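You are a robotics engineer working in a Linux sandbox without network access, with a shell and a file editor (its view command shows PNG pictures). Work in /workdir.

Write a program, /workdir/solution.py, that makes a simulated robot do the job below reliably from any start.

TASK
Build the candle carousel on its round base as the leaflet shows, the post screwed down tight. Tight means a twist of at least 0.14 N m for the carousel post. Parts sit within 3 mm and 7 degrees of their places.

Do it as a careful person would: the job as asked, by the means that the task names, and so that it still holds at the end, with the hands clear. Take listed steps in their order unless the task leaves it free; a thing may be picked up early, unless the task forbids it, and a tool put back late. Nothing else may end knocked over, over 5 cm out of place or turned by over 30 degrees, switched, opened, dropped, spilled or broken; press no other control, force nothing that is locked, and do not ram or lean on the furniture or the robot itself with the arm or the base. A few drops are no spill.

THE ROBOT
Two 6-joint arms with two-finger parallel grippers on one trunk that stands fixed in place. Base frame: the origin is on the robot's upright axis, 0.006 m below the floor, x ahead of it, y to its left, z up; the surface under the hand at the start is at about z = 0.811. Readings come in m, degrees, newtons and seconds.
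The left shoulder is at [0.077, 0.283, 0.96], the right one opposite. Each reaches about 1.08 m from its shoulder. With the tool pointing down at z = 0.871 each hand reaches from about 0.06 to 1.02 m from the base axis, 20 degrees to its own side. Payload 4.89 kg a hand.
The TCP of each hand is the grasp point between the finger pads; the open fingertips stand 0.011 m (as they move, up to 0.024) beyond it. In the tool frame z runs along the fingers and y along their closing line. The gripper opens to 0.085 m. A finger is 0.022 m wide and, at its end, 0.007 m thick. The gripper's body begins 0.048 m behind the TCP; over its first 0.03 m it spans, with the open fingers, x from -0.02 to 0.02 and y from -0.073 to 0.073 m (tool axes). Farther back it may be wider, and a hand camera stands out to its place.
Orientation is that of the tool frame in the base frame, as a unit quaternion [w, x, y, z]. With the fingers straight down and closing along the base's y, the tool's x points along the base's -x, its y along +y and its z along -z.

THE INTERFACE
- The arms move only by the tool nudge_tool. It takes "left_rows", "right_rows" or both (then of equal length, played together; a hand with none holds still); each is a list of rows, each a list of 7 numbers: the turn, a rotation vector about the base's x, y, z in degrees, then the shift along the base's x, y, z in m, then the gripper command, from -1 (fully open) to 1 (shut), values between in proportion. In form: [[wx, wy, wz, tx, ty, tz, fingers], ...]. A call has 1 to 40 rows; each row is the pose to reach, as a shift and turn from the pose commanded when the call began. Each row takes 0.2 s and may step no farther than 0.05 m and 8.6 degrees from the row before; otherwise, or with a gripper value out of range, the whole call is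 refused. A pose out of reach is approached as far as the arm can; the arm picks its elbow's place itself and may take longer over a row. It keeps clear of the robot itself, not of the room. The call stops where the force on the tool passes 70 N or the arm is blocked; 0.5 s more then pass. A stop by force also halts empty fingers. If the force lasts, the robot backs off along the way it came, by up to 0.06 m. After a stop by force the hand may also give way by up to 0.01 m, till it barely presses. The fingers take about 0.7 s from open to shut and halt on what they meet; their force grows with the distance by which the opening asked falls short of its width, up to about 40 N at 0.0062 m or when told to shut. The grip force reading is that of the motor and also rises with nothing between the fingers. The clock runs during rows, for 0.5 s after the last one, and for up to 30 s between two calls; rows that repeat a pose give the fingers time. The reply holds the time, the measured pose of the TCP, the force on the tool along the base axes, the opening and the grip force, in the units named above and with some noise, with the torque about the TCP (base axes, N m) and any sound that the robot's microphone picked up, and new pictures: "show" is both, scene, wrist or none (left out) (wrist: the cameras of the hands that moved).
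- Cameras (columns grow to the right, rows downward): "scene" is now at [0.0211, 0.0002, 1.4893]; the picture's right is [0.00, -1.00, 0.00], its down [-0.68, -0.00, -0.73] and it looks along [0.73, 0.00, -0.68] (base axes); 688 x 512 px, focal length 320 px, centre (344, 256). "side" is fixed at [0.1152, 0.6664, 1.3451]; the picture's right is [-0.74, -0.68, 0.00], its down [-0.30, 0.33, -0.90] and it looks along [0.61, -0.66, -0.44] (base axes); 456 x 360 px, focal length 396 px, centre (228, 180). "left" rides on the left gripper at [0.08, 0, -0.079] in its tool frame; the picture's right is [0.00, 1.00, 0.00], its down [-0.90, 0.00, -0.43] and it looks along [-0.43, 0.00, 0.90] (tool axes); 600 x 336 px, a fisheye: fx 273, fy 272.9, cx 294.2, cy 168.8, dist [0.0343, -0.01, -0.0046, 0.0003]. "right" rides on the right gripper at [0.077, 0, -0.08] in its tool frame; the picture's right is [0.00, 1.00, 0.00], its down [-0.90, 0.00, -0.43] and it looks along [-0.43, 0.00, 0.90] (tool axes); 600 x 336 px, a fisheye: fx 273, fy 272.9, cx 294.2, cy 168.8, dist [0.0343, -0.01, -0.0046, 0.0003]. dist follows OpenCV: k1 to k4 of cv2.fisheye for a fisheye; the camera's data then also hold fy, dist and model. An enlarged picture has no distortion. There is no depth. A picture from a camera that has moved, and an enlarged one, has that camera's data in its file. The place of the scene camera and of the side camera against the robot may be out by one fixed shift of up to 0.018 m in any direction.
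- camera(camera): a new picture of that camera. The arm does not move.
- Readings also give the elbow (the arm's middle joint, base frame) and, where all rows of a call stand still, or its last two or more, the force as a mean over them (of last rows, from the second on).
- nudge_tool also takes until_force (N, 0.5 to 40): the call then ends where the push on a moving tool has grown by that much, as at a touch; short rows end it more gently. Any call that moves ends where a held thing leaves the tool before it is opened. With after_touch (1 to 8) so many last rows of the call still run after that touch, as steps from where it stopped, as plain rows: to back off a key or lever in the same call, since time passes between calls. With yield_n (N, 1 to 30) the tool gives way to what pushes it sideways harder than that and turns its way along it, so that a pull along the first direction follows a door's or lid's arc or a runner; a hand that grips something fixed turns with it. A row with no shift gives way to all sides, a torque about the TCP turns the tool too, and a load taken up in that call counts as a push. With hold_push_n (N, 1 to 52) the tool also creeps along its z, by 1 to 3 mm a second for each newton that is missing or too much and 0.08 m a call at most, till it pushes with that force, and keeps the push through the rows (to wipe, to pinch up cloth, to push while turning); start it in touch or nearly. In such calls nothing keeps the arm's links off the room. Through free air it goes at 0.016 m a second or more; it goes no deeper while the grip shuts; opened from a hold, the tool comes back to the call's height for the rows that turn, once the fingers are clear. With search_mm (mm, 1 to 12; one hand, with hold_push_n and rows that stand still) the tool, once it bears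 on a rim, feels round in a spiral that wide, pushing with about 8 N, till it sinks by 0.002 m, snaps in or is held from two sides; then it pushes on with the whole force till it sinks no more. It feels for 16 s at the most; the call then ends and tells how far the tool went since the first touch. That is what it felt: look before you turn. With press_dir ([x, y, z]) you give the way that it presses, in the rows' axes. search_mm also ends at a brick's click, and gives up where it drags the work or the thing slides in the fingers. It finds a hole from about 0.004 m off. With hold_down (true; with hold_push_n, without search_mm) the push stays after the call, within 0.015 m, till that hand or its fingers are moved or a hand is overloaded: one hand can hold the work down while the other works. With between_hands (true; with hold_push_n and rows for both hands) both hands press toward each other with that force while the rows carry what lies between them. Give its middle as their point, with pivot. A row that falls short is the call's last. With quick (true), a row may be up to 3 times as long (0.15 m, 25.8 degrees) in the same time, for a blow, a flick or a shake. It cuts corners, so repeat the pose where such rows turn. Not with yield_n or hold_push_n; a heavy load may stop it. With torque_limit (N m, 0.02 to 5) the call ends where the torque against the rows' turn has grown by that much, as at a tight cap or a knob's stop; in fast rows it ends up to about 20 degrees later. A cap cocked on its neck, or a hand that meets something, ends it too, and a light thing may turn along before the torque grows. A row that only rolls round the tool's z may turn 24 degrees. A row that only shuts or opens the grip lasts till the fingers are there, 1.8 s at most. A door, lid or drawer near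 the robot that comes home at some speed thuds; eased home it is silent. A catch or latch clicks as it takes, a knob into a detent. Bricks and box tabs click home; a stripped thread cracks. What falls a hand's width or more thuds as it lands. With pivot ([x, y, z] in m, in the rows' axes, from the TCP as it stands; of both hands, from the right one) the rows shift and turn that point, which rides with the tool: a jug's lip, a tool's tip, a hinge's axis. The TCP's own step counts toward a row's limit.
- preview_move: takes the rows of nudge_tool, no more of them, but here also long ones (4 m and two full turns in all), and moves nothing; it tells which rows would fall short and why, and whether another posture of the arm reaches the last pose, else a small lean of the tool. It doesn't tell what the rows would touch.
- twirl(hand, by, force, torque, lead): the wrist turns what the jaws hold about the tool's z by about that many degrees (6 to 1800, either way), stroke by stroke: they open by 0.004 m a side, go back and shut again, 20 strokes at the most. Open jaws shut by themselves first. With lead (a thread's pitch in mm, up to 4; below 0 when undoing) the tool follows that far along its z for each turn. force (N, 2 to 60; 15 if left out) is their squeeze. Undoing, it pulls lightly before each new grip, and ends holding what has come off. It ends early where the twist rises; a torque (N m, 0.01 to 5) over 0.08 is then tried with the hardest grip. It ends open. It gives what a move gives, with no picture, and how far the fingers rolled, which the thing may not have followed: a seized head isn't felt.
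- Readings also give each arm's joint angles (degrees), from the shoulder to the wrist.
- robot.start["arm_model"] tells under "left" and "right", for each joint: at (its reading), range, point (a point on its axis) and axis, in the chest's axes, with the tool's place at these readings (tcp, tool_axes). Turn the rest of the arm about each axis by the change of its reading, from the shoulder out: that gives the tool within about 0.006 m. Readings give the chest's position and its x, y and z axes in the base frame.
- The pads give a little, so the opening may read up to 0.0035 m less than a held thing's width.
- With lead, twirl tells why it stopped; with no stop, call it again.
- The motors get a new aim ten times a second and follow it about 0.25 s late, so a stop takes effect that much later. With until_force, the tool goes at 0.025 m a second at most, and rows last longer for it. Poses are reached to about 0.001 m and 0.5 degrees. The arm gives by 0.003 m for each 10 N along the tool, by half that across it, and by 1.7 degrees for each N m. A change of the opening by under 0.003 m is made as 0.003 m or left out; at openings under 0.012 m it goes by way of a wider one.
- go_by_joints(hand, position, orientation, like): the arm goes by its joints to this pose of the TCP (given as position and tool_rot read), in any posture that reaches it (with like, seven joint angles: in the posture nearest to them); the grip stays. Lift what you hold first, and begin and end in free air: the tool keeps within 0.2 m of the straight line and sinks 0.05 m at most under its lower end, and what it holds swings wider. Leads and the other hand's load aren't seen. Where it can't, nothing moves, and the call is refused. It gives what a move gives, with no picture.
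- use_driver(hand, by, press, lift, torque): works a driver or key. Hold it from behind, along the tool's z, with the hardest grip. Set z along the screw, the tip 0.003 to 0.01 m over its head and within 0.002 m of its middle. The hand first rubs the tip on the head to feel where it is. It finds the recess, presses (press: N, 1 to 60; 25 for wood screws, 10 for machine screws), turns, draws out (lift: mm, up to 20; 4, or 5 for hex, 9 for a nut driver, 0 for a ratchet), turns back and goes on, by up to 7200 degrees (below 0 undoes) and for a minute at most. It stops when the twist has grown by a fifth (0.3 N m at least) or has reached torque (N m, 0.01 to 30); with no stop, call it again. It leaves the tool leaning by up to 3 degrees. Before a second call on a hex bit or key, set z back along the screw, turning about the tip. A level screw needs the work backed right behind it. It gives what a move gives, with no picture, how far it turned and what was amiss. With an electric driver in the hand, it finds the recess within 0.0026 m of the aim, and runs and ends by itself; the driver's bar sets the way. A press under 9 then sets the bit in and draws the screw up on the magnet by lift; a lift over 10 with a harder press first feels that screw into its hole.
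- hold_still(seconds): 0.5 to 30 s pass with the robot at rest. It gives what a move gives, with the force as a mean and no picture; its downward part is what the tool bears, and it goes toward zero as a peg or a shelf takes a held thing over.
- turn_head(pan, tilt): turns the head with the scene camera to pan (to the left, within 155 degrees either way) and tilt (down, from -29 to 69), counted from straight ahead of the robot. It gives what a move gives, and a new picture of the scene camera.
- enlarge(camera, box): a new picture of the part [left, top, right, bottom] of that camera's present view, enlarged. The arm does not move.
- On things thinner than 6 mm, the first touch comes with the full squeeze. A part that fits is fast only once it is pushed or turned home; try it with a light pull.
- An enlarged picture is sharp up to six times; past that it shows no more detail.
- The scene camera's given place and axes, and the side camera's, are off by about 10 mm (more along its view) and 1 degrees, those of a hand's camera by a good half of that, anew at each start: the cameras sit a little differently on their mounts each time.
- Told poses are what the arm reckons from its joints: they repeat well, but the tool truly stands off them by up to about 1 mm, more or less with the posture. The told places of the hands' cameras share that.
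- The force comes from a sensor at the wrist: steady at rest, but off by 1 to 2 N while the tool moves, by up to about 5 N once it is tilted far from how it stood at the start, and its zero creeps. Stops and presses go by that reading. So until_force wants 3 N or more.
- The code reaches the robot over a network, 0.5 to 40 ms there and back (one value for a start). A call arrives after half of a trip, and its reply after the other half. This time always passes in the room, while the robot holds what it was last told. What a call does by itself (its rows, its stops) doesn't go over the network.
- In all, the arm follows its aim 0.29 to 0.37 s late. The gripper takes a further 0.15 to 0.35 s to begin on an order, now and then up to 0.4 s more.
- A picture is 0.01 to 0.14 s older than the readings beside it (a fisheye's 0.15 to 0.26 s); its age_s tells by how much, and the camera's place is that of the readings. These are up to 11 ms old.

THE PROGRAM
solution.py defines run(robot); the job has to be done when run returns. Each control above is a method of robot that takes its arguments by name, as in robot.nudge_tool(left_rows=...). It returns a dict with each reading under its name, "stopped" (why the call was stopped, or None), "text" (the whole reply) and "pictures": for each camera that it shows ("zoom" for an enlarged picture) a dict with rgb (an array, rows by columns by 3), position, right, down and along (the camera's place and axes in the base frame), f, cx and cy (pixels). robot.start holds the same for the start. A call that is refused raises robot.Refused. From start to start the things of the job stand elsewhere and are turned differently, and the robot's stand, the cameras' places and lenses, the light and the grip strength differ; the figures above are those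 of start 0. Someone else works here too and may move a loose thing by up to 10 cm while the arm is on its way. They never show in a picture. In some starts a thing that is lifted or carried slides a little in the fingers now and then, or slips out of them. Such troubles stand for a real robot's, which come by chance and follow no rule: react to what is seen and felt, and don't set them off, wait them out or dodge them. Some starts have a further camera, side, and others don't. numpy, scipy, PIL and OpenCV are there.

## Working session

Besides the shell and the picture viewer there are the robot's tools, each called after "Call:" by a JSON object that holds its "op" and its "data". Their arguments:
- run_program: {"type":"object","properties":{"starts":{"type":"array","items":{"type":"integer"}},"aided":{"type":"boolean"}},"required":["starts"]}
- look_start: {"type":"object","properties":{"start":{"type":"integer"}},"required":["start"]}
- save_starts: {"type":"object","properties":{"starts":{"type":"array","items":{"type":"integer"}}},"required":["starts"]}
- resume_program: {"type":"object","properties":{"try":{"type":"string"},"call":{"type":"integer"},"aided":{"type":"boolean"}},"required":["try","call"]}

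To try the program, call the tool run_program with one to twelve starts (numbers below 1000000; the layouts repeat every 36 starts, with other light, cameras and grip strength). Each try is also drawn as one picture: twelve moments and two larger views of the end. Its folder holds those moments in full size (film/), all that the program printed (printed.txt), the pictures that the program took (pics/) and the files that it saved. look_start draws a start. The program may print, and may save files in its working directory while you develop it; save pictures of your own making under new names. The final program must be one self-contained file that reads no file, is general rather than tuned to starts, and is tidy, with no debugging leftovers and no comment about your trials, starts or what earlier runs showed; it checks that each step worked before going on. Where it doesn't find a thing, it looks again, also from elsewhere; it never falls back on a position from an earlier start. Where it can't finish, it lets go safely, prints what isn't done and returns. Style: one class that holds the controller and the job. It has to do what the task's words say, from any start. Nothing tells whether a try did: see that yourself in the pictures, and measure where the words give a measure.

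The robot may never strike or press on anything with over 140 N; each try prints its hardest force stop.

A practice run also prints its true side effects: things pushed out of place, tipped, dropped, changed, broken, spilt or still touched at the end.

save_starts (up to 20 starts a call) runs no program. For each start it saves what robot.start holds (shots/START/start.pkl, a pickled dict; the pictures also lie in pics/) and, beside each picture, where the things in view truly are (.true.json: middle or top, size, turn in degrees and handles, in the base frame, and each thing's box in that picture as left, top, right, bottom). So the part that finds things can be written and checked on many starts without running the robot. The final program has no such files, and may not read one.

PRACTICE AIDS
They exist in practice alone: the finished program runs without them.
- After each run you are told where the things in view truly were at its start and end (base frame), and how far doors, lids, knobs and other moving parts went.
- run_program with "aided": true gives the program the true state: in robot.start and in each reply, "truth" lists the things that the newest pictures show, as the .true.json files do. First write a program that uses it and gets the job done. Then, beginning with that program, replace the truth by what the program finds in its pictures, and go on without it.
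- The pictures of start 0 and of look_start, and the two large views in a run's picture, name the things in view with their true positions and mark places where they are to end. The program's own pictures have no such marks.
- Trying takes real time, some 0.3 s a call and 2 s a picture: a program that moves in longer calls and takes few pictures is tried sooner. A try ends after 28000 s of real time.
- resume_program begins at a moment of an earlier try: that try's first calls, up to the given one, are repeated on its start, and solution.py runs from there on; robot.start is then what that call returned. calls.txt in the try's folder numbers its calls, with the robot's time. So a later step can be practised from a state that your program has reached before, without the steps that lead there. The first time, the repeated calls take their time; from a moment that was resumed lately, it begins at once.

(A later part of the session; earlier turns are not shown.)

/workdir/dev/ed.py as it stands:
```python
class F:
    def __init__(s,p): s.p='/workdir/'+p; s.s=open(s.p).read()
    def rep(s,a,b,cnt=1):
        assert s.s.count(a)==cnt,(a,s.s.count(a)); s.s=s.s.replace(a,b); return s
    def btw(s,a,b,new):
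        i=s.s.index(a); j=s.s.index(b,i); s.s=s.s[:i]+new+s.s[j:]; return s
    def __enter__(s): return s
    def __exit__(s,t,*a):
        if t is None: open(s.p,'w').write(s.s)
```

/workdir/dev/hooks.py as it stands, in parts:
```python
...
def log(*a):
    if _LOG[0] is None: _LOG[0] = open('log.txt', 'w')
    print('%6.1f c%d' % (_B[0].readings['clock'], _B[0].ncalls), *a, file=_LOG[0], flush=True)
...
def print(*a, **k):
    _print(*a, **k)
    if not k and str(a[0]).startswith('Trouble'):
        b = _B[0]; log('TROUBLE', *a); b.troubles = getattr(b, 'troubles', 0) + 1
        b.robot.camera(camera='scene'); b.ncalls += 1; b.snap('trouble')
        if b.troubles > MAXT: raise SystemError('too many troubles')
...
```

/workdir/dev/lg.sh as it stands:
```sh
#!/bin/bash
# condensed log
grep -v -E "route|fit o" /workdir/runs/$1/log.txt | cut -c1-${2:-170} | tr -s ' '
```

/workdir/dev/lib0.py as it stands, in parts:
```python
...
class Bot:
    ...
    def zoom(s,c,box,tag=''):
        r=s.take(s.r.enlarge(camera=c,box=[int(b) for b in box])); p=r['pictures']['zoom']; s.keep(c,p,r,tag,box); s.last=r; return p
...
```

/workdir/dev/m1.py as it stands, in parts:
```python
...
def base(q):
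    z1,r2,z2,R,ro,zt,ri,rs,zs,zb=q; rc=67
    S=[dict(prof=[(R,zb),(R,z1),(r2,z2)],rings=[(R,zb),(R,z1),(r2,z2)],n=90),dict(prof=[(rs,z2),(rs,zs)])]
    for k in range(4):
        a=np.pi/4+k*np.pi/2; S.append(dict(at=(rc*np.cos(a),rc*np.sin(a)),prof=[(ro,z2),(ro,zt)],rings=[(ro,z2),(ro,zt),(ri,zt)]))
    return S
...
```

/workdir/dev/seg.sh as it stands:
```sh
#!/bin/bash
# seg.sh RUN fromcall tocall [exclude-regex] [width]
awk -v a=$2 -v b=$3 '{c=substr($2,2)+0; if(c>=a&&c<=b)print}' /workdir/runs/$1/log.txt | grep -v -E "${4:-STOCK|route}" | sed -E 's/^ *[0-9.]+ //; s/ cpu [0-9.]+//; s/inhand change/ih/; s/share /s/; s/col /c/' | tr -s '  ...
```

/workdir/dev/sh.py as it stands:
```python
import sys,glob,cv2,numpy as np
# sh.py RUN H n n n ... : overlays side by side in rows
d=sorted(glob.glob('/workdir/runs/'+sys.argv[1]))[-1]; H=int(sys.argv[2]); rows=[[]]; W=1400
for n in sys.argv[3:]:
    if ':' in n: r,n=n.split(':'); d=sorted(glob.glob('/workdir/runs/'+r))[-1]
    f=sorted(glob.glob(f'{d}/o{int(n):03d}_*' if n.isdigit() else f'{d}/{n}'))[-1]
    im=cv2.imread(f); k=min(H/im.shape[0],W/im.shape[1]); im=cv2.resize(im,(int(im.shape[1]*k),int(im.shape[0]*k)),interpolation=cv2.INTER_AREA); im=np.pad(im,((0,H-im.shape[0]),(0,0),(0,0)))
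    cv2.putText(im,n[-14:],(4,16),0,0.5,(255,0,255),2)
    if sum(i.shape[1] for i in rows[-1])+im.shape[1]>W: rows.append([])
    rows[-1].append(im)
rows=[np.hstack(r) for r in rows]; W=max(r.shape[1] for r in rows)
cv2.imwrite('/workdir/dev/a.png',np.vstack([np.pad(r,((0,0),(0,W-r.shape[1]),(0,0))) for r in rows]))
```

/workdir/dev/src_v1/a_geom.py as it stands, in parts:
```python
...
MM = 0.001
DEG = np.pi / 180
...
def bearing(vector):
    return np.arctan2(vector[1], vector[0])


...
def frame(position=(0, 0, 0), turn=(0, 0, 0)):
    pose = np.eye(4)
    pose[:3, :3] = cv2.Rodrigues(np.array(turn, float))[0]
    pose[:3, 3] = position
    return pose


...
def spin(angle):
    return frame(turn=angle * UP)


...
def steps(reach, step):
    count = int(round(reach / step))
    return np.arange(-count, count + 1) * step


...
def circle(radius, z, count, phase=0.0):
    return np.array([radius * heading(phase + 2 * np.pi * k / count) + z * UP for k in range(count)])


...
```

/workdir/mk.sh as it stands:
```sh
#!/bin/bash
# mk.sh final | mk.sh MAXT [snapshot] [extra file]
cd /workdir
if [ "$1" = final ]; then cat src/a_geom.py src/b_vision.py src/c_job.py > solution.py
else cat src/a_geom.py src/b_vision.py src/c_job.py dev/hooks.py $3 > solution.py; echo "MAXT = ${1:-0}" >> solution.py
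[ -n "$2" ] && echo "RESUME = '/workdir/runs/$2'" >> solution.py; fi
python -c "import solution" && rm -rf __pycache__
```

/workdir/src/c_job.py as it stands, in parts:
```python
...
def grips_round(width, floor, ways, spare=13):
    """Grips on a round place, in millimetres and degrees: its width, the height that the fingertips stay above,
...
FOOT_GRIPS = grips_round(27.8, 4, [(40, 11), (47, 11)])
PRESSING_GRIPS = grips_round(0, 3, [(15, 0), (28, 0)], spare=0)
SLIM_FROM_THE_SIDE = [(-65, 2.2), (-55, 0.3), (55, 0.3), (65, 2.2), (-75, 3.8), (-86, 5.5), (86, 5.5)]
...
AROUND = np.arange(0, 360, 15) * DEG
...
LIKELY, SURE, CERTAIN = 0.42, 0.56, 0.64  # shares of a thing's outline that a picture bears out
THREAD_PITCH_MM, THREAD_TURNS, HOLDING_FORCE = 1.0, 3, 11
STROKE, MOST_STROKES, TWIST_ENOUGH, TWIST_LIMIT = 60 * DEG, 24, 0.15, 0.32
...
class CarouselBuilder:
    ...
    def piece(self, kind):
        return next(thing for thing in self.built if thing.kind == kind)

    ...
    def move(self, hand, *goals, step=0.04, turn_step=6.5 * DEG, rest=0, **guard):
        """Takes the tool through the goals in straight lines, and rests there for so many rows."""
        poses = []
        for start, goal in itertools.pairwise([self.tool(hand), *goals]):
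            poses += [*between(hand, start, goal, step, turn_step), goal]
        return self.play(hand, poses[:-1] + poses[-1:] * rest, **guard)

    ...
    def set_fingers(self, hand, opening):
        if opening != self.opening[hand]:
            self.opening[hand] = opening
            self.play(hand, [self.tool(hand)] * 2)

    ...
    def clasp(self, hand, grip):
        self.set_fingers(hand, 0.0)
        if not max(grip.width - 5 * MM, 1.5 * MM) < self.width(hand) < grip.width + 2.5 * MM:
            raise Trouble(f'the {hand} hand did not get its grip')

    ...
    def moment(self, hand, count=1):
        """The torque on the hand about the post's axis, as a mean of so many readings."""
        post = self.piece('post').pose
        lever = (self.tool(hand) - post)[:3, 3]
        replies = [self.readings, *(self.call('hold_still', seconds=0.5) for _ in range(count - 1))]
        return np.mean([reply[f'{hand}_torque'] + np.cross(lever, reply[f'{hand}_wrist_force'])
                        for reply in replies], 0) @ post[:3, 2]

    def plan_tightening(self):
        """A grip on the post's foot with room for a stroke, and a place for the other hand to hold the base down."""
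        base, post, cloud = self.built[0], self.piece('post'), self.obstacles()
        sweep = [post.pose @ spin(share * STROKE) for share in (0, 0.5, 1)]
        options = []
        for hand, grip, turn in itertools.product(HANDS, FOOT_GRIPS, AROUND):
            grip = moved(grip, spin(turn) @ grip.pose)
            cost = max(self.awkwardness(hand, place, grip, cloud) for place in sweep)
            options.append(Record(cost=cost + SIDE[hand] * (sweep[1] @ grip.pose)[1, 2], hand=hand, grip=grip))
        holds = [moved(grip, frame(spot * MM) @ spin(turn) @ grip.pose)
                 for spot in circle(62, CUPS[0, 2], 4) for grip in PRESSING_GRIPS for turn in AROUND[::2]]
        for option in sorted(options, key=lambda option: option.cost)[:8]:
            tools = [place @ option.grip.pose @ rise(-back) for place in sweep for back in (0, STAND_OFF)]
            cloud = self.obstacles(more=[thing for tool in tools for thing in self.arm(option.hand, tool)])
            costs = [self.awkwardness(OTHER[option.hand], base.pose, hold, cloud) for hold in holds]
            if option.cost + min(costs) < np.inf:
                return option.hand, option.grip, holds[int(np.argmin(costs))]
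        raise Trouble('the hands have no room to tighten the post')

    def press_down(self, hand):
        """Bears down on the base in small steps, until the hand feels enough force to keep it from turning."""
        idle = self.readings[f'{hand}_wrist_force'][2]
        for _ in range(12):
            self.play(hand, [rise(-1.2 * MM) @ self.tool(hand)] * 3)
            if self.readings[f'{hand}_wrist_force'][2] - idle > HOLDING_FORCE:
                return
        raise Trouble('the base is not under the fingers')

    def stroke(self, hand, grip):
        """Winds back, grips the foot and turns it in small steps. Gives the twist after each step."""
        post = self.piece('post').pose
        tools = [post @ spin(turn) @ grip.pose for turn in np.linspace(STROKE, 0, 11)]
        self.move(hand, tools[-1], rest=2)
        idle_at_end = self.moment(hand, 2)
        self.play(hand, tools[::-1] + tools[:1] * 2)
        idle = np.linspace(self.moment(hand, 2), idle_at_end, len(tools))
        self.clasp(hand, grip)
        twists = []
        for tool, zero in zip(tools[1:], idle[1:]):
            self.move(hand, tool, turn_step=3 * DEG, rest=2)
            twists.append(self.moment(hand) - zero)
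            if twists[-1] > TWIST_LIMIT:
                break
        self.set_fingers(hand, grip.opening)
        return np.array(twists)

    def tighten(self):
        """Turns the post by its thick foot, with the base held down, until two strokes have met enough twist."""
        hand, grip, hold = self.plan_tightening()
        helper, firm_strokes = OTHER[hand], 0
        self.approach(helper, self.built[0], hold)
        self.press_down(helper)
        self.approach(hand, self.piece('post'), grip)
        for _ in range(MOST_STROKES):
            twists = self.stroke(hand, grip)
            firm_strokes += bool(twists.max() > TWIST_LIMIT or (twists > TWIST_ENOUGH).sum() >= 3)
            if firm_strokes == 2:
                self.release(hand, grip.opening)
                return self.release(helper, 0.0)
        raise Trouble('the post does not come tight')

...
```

```bash
cd /workdir; for s in 15 17 18 20 21 22; do echo "== $s"; grep -E "DROP|  ! .*(force|block)" runs/024_start$s/log.txt | sed -E 's/^ *[0-9.]+ //; s/ t\[[^]]*\] y[-0-9]+//; s/\(\[[0-9., -]*\], [0-3]\),? ?//g' | cut -c1-150; done; dev/lg.sh 024_start22 | grep TWIST
```

```text
== 15
c68 DROP post from [917.4 267.9 840. ] -> []
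c274 DROP tree from [599.6  92.5 858.6] -> [([0.588, 0.113, 0.828], 7), ]
c332 DROP tree from [702.8 166.  866.4] -> []
c453 DROP candle from [798.7 178.2 849.3] -> [([0.763, 0.189, 0.805], 90), ]
c573 DROP candle from [556.4  -1.7 963.2] -> [([0.593, -0.148, 0.805], 90), ([0.763, 0.189, 0.805], 90), ]
== 17
c68 DROP post from [580.7 235.3 899.3] -> []
c523 DROP fan wheel from [ 539.   -84.5 1048.3] -> []
== 18
c67 DROP post from [675.2 365.5 856.9] -> []
c195 DROP platform from [ 500.2   32.7 1034.1] -> [([0.486, 0.016, 0.842], 34)]
== 20
c131    ! nudge_tool stopped in row 2 (left hand): the force on the tool passed its limit at 70 N (the readings are from after the stop); the commande
c222 DROP tree from [ 549.2  418.9 1053.9] -> [([0.561, 0.524, 0.817], 103)]
c321 DROP tree from [724.6 369.6 857.1] -> [([0.772, 0.344, 0.817], 103), ]
== 21
c274 DROP tree from [680.8 231.5 862.3] -> [([0.644, 0.245, 0.817], 103), ]
c328 DROP sleeve from [788.2 279.3 856.9] -> []
c386 DROP candle from [634.3 270.2 862.9] -> []
c457 DROP candle from [663.  299.9 861.8] -> []
c578 DROP fan wheel from [583.8 -88.3 953. ] -> []
== 22
c67 DROP post from [790.  155.8 899.5] -> [([0.742, 0.308, 0.81], 93)]
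c198    ! nudge_tool stopped in row 3 (right hand): the force on the tool passed its limit at 70 N (the readings are from after the stop); the command
c219 DROP platform from [ 573.2 -239.8  950.6] -> [([0.542, -0.282, 0.823], 16)]
 380.9 c171 TWIST [ 0.02 -0.02 0.01 -0.05 0.02 0.01 -0.02 0.02 0.06 0.02] (137.0, -102.0) [-3.2, -4.3, 13.9]
 407.5 c188 TWIST [-0.03 0.04 0.1 0.13 0.16 0.1 0.02 0.03 0.18 0.19] (107.0, -104.0) [-4.8, -4.0, 14.7]
 434.1 c205 TWIST [ 0.05 0.11 0.17 0.16 -0.22 0.26 0.2 0.13 0.11 0.09] (101.0, -106.0) [-1.1, 0.7, 4.1]
```

```bash
cd /workdir && dev/seg.sh 024_start22 118 209 'route' 190; dev/seg.sh 024_start20 105 190 'route' 190; grep -h -B1 TWIST runs/02[13]*/log.txt | grep -E "TWIST|clasp" | sed -E 's/^ *[0-9.]+ c[0-9]+ +//; s/clasp (left|right) w [0-9.]+ of 27.8 ([0-9.]+).*/\2/' | tr -s ' ' | paste - - | cut -c1-100 | awk '{print}' | sed 's/0\.//g' | cut -d']' -f1 | paste - - | head -40
```

```text
c120 fit o079 base [646.4 -67.8 798.4] t[0.1 0.1] y80 s0.86 c0.85
c120 fit o080 base [645.9 -67.9 799.4] t[0.1 0.1] y80 s0.83 c0.86 slack [-0.5 -0.1 -0.4]
c120 fit o081 post [645.9 -67.9 825.9] t[0.1 -0.1] y-135 s0.77 c0.74 slack [-0. -0.2 -0.1]
c120 COMPARE post FREE off [-0. 0. -0.5] t[-0.2 0. ] y145 ih [-1.8 -0.3 -0.5] t[3.7 1. ] y-0
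c120 STEP 2 screw the post down
c123 fit o082 base [645.4 -68.4 799.7] t[0.1 0.2] y80 s0.77 c0.88
c127 clasp left w 5.9 of 6.0 22.1 [0.3, 1.4, 0.5]
c129 twirl 940.0 6 [646. -66. 1000.] lean 0@-28 cam@35
c132 fit o083 base [645.3 -66.4 799.8] t[0.1 0.2] y77 s0.72 c0.92
c132 STEP 3 tighten the post
c135 fit o084 base [645.9 -66.3 798.5] t[0. 0.1] y77 s0.77 c0.92
c149 fit o085 base [645.1 -66.8 797.8] t[0. -0.2] y77 s0.54 c0.47
c151 fit o086 base [645.1 -66.7 797.8] t[0.1 -0.2] y77 s0.52 c0.49
c159 clasp left w 28.1 of 27.8 23.7 [-0.6, 1.7, 1.3]
c171 TWIST [0.02 -0.02 0.01 -0.05 0.02 0.01 -0.02 0.02 0.06 0.02] (137.0, -102.0) [-3.2, -4.3, 13.9]
c176 clasp left w 27.7 of 27.8 23.9 [-0.2, -0.7, 0.7]
c188 TWIST [-0.03 0.04 0.1 0.13 0.16 0.1 0.02 0.03 0.18 0.19] (107.0, -104.0) [-4.8, -4.0, 14.7]
c193 clasp left w 28.1 of 27.8 23.8 [4.2, 0.5, 0.9]
c198 ! nudge_tool stopped in row 3 (right hand): the force on the tool passed its limit at 70 N (the readings are from after the stop); the commanded pose is now the measured one []
c205 TWIST [0.05 0.11 0.17 0.16 -0.22 0.26 0.2 0.13 0.11 0.09] (101.0, -106.0) [-1.1, 0.7, 4.1]
c207 STEP 4 fit platform 1 of 1
c207 PLAN platform right cost 1.91 take [567. -422. 831.] lean 45@109 cam@109
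c108 clasp left w 5.9 of 6.0 33.6 [-0.4, 0.7, -0.5]
c110 twirl 940.0 7 [565. 196. 1004.] lean 1@58 cam@72
c113 fit o065 base [563.9 193.7 804. ] t[0.1 0.1] y38 s0.55 c0.96
c115 fit o066 base [563.8 193.7 804.1] t[0.1 0.1] y35 s0.82 c0.96
c115 STEP 3 tighten the post
c119 fit o067 base [564.2 193.7 803.9] t[-0. -0.] y35 s0.83 c0.95
c131 ! nudge_tool stopped in row 2 (left hand): the force on the tool passed its limit at 70 N (the readings are from after the stop); the commanded pose is now the measured one []
c133 fit o068 base [564.9 194.7 802.9] t[0.1 0.2] y35 s0.57 c0.75
c141 clasp right w 28.1 of 27.8 35.2 [-3.4, -2.1, 0.4]
c153 TWIST [-0.01 -0.01 0.02 0.04 0.03 0.06 0.03 0.13 0.11 0.17] (211.0, 35.0) [-2.8, 1.9, 6.5]
c158 clasp right w 27.5 of 27.8 35.0 [-4.0, -1.7, 2.5]
c164 TWIST [0.18 0.25 0.19 0.44] (194.0, 32.0) [1.0, -3.1, 6.2]
c169 clasp right w 27.5 of 27.8 34.4 [-5.6, -2.9, 0.5]
c174 TWIST [0.2 0.3 0.33] (194.0, 32.0) [2.8, -0.5, 5.8]
c176 STEP 4 fit platform 1 of 1
c176 PLAN platform right cost 1.87 take [654. -200. 837.] lean 38@-132 cam@-131
c180 fit o069 platform [660. -194. 804.8] t[-0.1 0. ] y59 s0.79 c0.96
c184 clasp right w 18.1 of 18.0 35.3 [-3.2, -1.6, -0.9]
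c190 fit o070 base [564.4 194.9 804. ] t[0.1 0.1] y32 s0.89 c0.78
c190 fit o071 base [564.5 195.7 805.7] t[0.1 0.1] y32 s0.83 c0.81 slack [-0.5 -0.6 1.6]
c190 fit o072 platform [564.8 195.5 1032.4] t[0.1 -0.1] y39 s0.74 c0.95 slack [0. 0.1 -0.3]
c190 COMPARE platform held off [-0.3 -0.4 172.6] t[-0.1 -0.1] y7 ih [-0.4 -0.5 0.2] t[-0. 0.1] y0
37.0	TWIST [-06 04 04 01 01 - 01 05 02 09	36.3	TWIST [14 18 25 23 17 15 25 4 
37.4	TWIST [4	39.6	TWIST [06 12 14 12 14 09 1 07 09 07
43	TWIST [05 03 07 09 07 04 02 05 07 11	39.7	TWIST [26 3 62
39.9	TWIST [29 6 	39.9	TWIST [09 1 14 1 06 06 03 03 16 16
39.8	TWIST [17 27 31 41	42	TWIST [17 09 41
21.5	TWIST [-01 01 -04 02 -04 06 11 16 15 1 	21.6	TWIST [2 24 13 11 11 03 16 3 26 16
21.7	TWIST [ 13 22 15 09 -  02 25 23 18	25.1	TWIST [-01 01 03 02 03 01 04 02 03 08
25.2	TWIST [13 2 26 21 35	25.0	TWIST [12 19 25 26 34
32.0	TWIST [-03 -01 03 05 07 06 09 08 09 08	31.8	TWIST [01 1 04 15 17 14 17 19 33
32.0	TWIST [31 32 51	34.6	TWIST [ 03 02 01 02 -01 04 05 01 01 04
34.4	TWIST [14 19 27 53	34.1	TWIST [26 32
23.1	TWIST [01 04 07 05 05 04 1 09 12 08	22.8	TWIST [09 14 12 25 2 16 14 23 29 12
22.7	TWIST [21 21 15 08 09 19 2 3 31 18	31.9	TWIST [12 05 06 07 06 05 02 05 16 27
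32.5	TWIST [22 42	31.5	TWIST [27 35
28.2	TWIST [1 13 1 05 15 19 08 08 17 06	27.6	TWIST [07 16 14 18 25 26 45
27.7	TWIST [28 15 03 06 14 19 25 37	41.5	TWIST [03 05 04 05 06 07 07 13 21 23
41.8	TWIST [3 33	41.5	TWIST [22 3 33
42.1	TWIST [ 01 03  - -01 01 02 03 09 17	42.0	TWIST [16 2 36
41.4	TWIST [23 43	35.8	TWIST [- 01 05 02 11 14 09 18 04 2 
36.9	TWIST [21 17 12 17 32 25 41	37.0	TWIST [42
22.4	TWIST [09 06 18 2 14 18 12 11 15 03	23.3	TWIST [09 12 14 23 25 25 28 24 24 25
21.7	TWIST [08 06 11 01 09 12 12 12 06 07	22.4	TWIST [07 08 13 26 26 18 14 12 22 23
22.2	TWIST [09 16 33	
```

```bash
cd /workdir && cp -r src dev/src_v2 && cat > /tmp/e.py <<'EOF'
exec(open('dev/ed.py').read())
with F('src/c_job.py') as f:
    f.rep("PRESSING_GRIPS = grips_round(0, 3, [(15, 0), (28, 0)], spare=0)","CUP_GRIPS = grips_round(23.3, 2.5, [(15, 9), (28, 8)])")
    f.rep("THREAD_PITCH_MM, THREAD_TURNS, HOLDING_FORCE = 1.0, 3, 11","THREAD_PITCH_MM, THREAD_TURNS = 1.0, 3")
    f.btw("    def press_down","    def stroke","")
    f.rep("self.press_down(helper)","self.clasp(helper, hold)")
    f.rep("return self.release(helper, 0.0)","return self.release(helper, hold.opening)")
    f.rep('''frame(spot * MM) @ spin(turn) @ grip.pose)
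                 for spot in circle(62, CUPS[0, 2], 4) for grip in PRESSING_GRIPS for turn in AROUND[::2]]''','''frame(cup * MM) @ spin(bearing(cup) + turn) @ grip.pose)
                 for cup in CUPS for grip in CUP_GRIPS for turn in steps(60 * DEG, 15 * DEG)]''')
    f.rep("and a place for the other hand to hold the base down","and a candle cup for the other hand to hold")
    f.rep('''        """Turns the post by its thick foot, with the base held down, until two strokes have met enough twist."""''',
          '''        """Turns the post by its thick foot while the other hand holds the base. It is tight after two strokes that
        end at the twist's limit; a stroke in which the fingers slip round it with enough twist counts half."""''')
    f.rep('''            firm_strokes += bool(twists.max() > TWIST_LIMIT or (twists > TWIST_ENOUGH).sum() >= 3)
            if firm_strokes == 2:''','''            firm_strokes += 1 if twists.max() > TWIST_LIMIT else 0.5 * ((twists > TWIST_ENOUGH).sum() >= 3)
            if firm_strokes >= 2:''')
EOF
python /tmp/e.py; cat > dev/x.py <<'EOF'
_Dev = Dev
class Dev(_Dev):
    def stroke(self, hand, grip):
        self.last = hand, grip; return super().stroke(hand, grip)
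    def release(self, hand, opening):
        log('EXTRA')
        for _ in range(3): self.stroke(*self.last)
        hand, grip = self.last; post = self.piece('post').pose
        for _ in range(2):
            self.move(hand, post @ spin(STROKE) @ grip.pose, rest=2); z = self.moment(hand, 6); self.clasp(hand, grip); out = []
            for a in np.linspace(STROKE, 0, 11)[1:]:
                self.move(hand, post @ spin(a) @ grip.pose, turn_step=3 * DEG, rest=2); m = self.moment(hand, 3) - z
                T = {t['name']: t['yaw'] for t in self.robot.camera(camera=hand).get('truth', []) if 'yaw' in t}
                out.append((round(float(m), 2), (T.get('carousel post', 0) - T.get('carousel base', 0)) % 360))
            log('UNDO', out)
        for _ in range(3):
            self.set_fingers(hand, grip.opening); self.move(hand, post @ grip.pose, rest=2); z = self.moment(hand, 6); self.clasp(hand, grip); out = []
            for a in np.linspace(0, STROKE, 11)[1:]:
                self.move(hand, post @ spin(a) @ grip.pose, turn_step=3 * DEG, rest=2); m = self.moment(hand, 1) - z
                T = {t['name']: t['yaw'] for t in self.robot.camera(camera=hand).get('truth', []) if 'yaw' in t}
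                out.append((round(float(m), 2), (T.get('carousel post', 0) - T.get('carousel base', 0)) % 360))
            log('REDO', out)
        raise SystemError
EOF
sed -i 's/            self.move(hand, post @ spin(STROKE) @ grip.pose, rest=2); z/            self.set_fingers(hand, grip.opening); self.move(hand, post @ spin(STROKE) @ grip.pose, rest=2); z/' dev/x.py; ./mk.sh 2 024_start22/snap132.pkl dev/x.py
```

```text
(no output)
```

Call:
{"op": "resume_program", "data": {"try": "024_start22", "call": 132, "aided": true}}

```text
start 22: the program ran to its end; ended at 346 s after 15 calls; force stops 0; side effects: cc base is still touched; picture: runs/025_start22/film.png
truly, at the start (base frame, m): carousel base middle [0.646, -0.068, 0.82], turned -100.0 degrees; carousel platform middle [0.569, -0.43, 0.811], turned 24.0 degrees; toy fir tree middle [0.743, 0.193, 0.832], turned 91.0 degrees; toy fir tree middle [0.858, 0.126, 0.83], turned -92.0 degrees; toy fir tree middle [0.753, 0.051, 0.83], turned -90.0 degrees; carousel sleeve middle [0.901, 0.05, 0.855], turned -98.0 degrees; carousel fan wheel middle [0.622, -0.261, 0.82], turned -104.0 degrees; short red candle middle [0.929, 0.248, 0.844], turned -98.0 degrees; short red candle middle [0.922, 0.198, 0.844], turned -98.0 degrees; short red candle middle [0.915, 0.149, 0.844], turned -98.0 degrees; short red candle middle [0.908, 0.099, 0.844], turned -98.0 degrees; carousel post middle [0.875, 0.284, 0.892], turned -86.0 degrees; candle carousel leaflet middle [0.837, -0.26, 0.932], turned -96.0 degrees; handset middle [0.701, -0.564, 0.865], turned -97.0 degrees; slow waltzes record middle [0.715, 0.347, 0.801], turned -7.0 degrees; harbor songs record middle [0.695, 0.154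, 0.801], turned 25.0 degrees
truly, at the end (base frame, m): carousel base middle [0.645, -0.066, 0.82], turned -103.0 degrees; carousel platform middle [0.569, -0.43, 0.811], turned 24.0 degrees; toy fir tree middle [0.743, 0.193, 0.832], turned 91.0 degrees; toy fir tree middle [0.858, 0.126, 0.83], turned -92.0 degrees; toy fir tree middle [0.753, 0.051, 0.83], turned -90.0 degrees; carousel sleeve middle [0.901, 0.05, 0.855], turned -98.0 degrees; carousel fan wheel middle [0.622, -0.261, 0.82], turned -104.0 degrees; short red candle middle [0.929, 0.248, 0.844], turned -98.0 degrees; short red candle middle [0.922, 0.198, 0.844], turned -98.0 degrees; short red candle middle [0.915, 0.149, 0.844], turned -98.0 degrees; short red candle middle [0.908, 0.099, 0.844], turned -98.0 degrees; carousel post middle [0.645, -0.066, 0.917], turned 92.0 degrees; harbor songs record middle [0.695, 0.154, 0.801], turned 25.0 degrees; candle carousel leaflet middle [0.837, -0.26, 0.932], turned -96.0 degrees; sideboard top right drawer middle [0.662, -0.145, 0.648], slid to 0.0 (shut 0.0, open 0.29); candle block middle [0.915, 0.149, 0.812], turned -98.0 degrees
truly, parts that move: desk phone zero key slides from 0 (shut) to 2 (open) mm: -0 at the start, -0 to -0 on the way, -0 at the end; tonearm needle slides from 0 (shut) to 12 (open) mm: 0.1 at the start, 0.1 to 0.1 on the way, 0.1 at the end; sideboard top right drawer slides from 0 (shut) to 290 (open) mm: 0 at the start, 0 to 0 on the way, 0 at the end; tonearm turns from 0 (shut) to 39 (open) degrees: 0 at the start, 0 to 0 on the way, 0 at the end; sideboard top left drawer slides from 0 (shut) to 290 (open) mm: 0 at the start, 0 to 0 on the way, 0 at the end
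Trouble: the post is not where it was.
CRASH
2 built; troubles 1
```

```bash
cd /workdir && dev/seg.sh 025_start22 0 999 'STOCK' 200
```

```text
c132 STEP 3 tighten the post
c132 route left [400. 450. 1200.] lean 0@-90 cam@180 legs 1 room 38
c135 route right [676. -147. 930.] lean 15@-103 cam@-103 legs 1 room 38
c137 fit o001 base [646.1 -66.2 798.8] t[-0. 0.1] y77 s0.78 c0.90
c141 clasp right w 19.5 of 23.3 24.0 [0.4, -1.3, 0.9]
c142 route left [664. -9. 913.] lean 40@73 cam@72 legs 1 room 38
c144 fit o002 base [644.5 -67.5 799.3] t[0.4 0.2] y77 s0.26 c0.42
c146 fit o003 base [642.7 -72.7 797. ] t[0.3 -0.1] y78 s0.24 c0.41
c146 TROUBLE Trouble: the post is not where it was.
c147 EXTRA
c147 Traceback (most recent call last):
 File "solution.py", line 1650, in run
 try: b.build()
 ~~~~~~~^^
 File "solution.py", line 1501, in build
 self.let_go()
 ~~~~~~~~~~~^^
 File "solution.py", line 1263, in let_go
 self.release(hand, min(max(self.opening[hand], self.width(hand) + 0.013), FULL_OPENING))
 ~~~~~~~~~~~~^^^^^^^^^^^^^^^^^^^^^^^^^^^^^^^^^^^^^^^^^^^^^^^^^^^^^^^^^^^^^^^^^^^^^^^^^^^^
 File "solution.py", line 1661, in release
 for _ in range(3): self.stroke(*self.last)
 ^^^^^^^^^
AttributeError: 'Dev' object has no attribute 'last'. Did you mean: 'clasp'?

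c147 END real 27 ['base', 'post']
```

```bash
cd /workdir && python dev/sh.py 025_start22 500 1 2
```

```text
(no output)
```

View /workdir/dev/a.png

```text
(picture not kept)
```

```bash
cd /workdir && for f in runs/025_start22/pics/*zoom.json; do echo $f $(cat $f | tr -d ' \n' | cut -c130-400) $(python -c "import cv2;print(cv2.imread('${f%json}png').shape)"); done; python - <<'EOF'
import glob,json,collections
c=collections.Counter(); fs=[]
for f in glob.glob('/workdir/runs/02[134]*/pics/*zoom.json'):
    j=json.load(open(f)); c[tuple(sorted(j))]+=1; fs.append(j['f'])
print(c); import numpy as np; print(np.percentile(fs,[0,0.5,1,2,5,10,50]))
EOF
```

```text
runs/025_start22/pics/158_zoom.json 901],"f":882.1,"cx":283.2,"cy":521.7,"age_s":0.209} (600, 600, 3)
runs/025_start22/pics/163_zoom.json "f":602.0,"cx":157.8,"cy":297.9,"age_s":0.244} (600, 600, 3)
runs/025_start22/pics/171_zoom.json 1],"f":428.7,"cx":294.0,"cy":428.6,"age_s":0.211} (600, 600, 3)
runs/025_start22/pics/172_zoom.json 11],"f":139.9,"cx":299.8,"cy":299.8,"age_s":0.216} (600, 600, 3)
runs/025_start22/pics/173_zoom.json 11],"f":432.5,"cx":296.6,"cy":429.2,"age_s":0.227} (600, 600, 3)
Counter({('age_s', 'along', 'cx', 'cy', 'down', 'f', 'position', 'right'): 3601})
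[139.9 189.6 241.  289.  390.5 424.  803.9]
```

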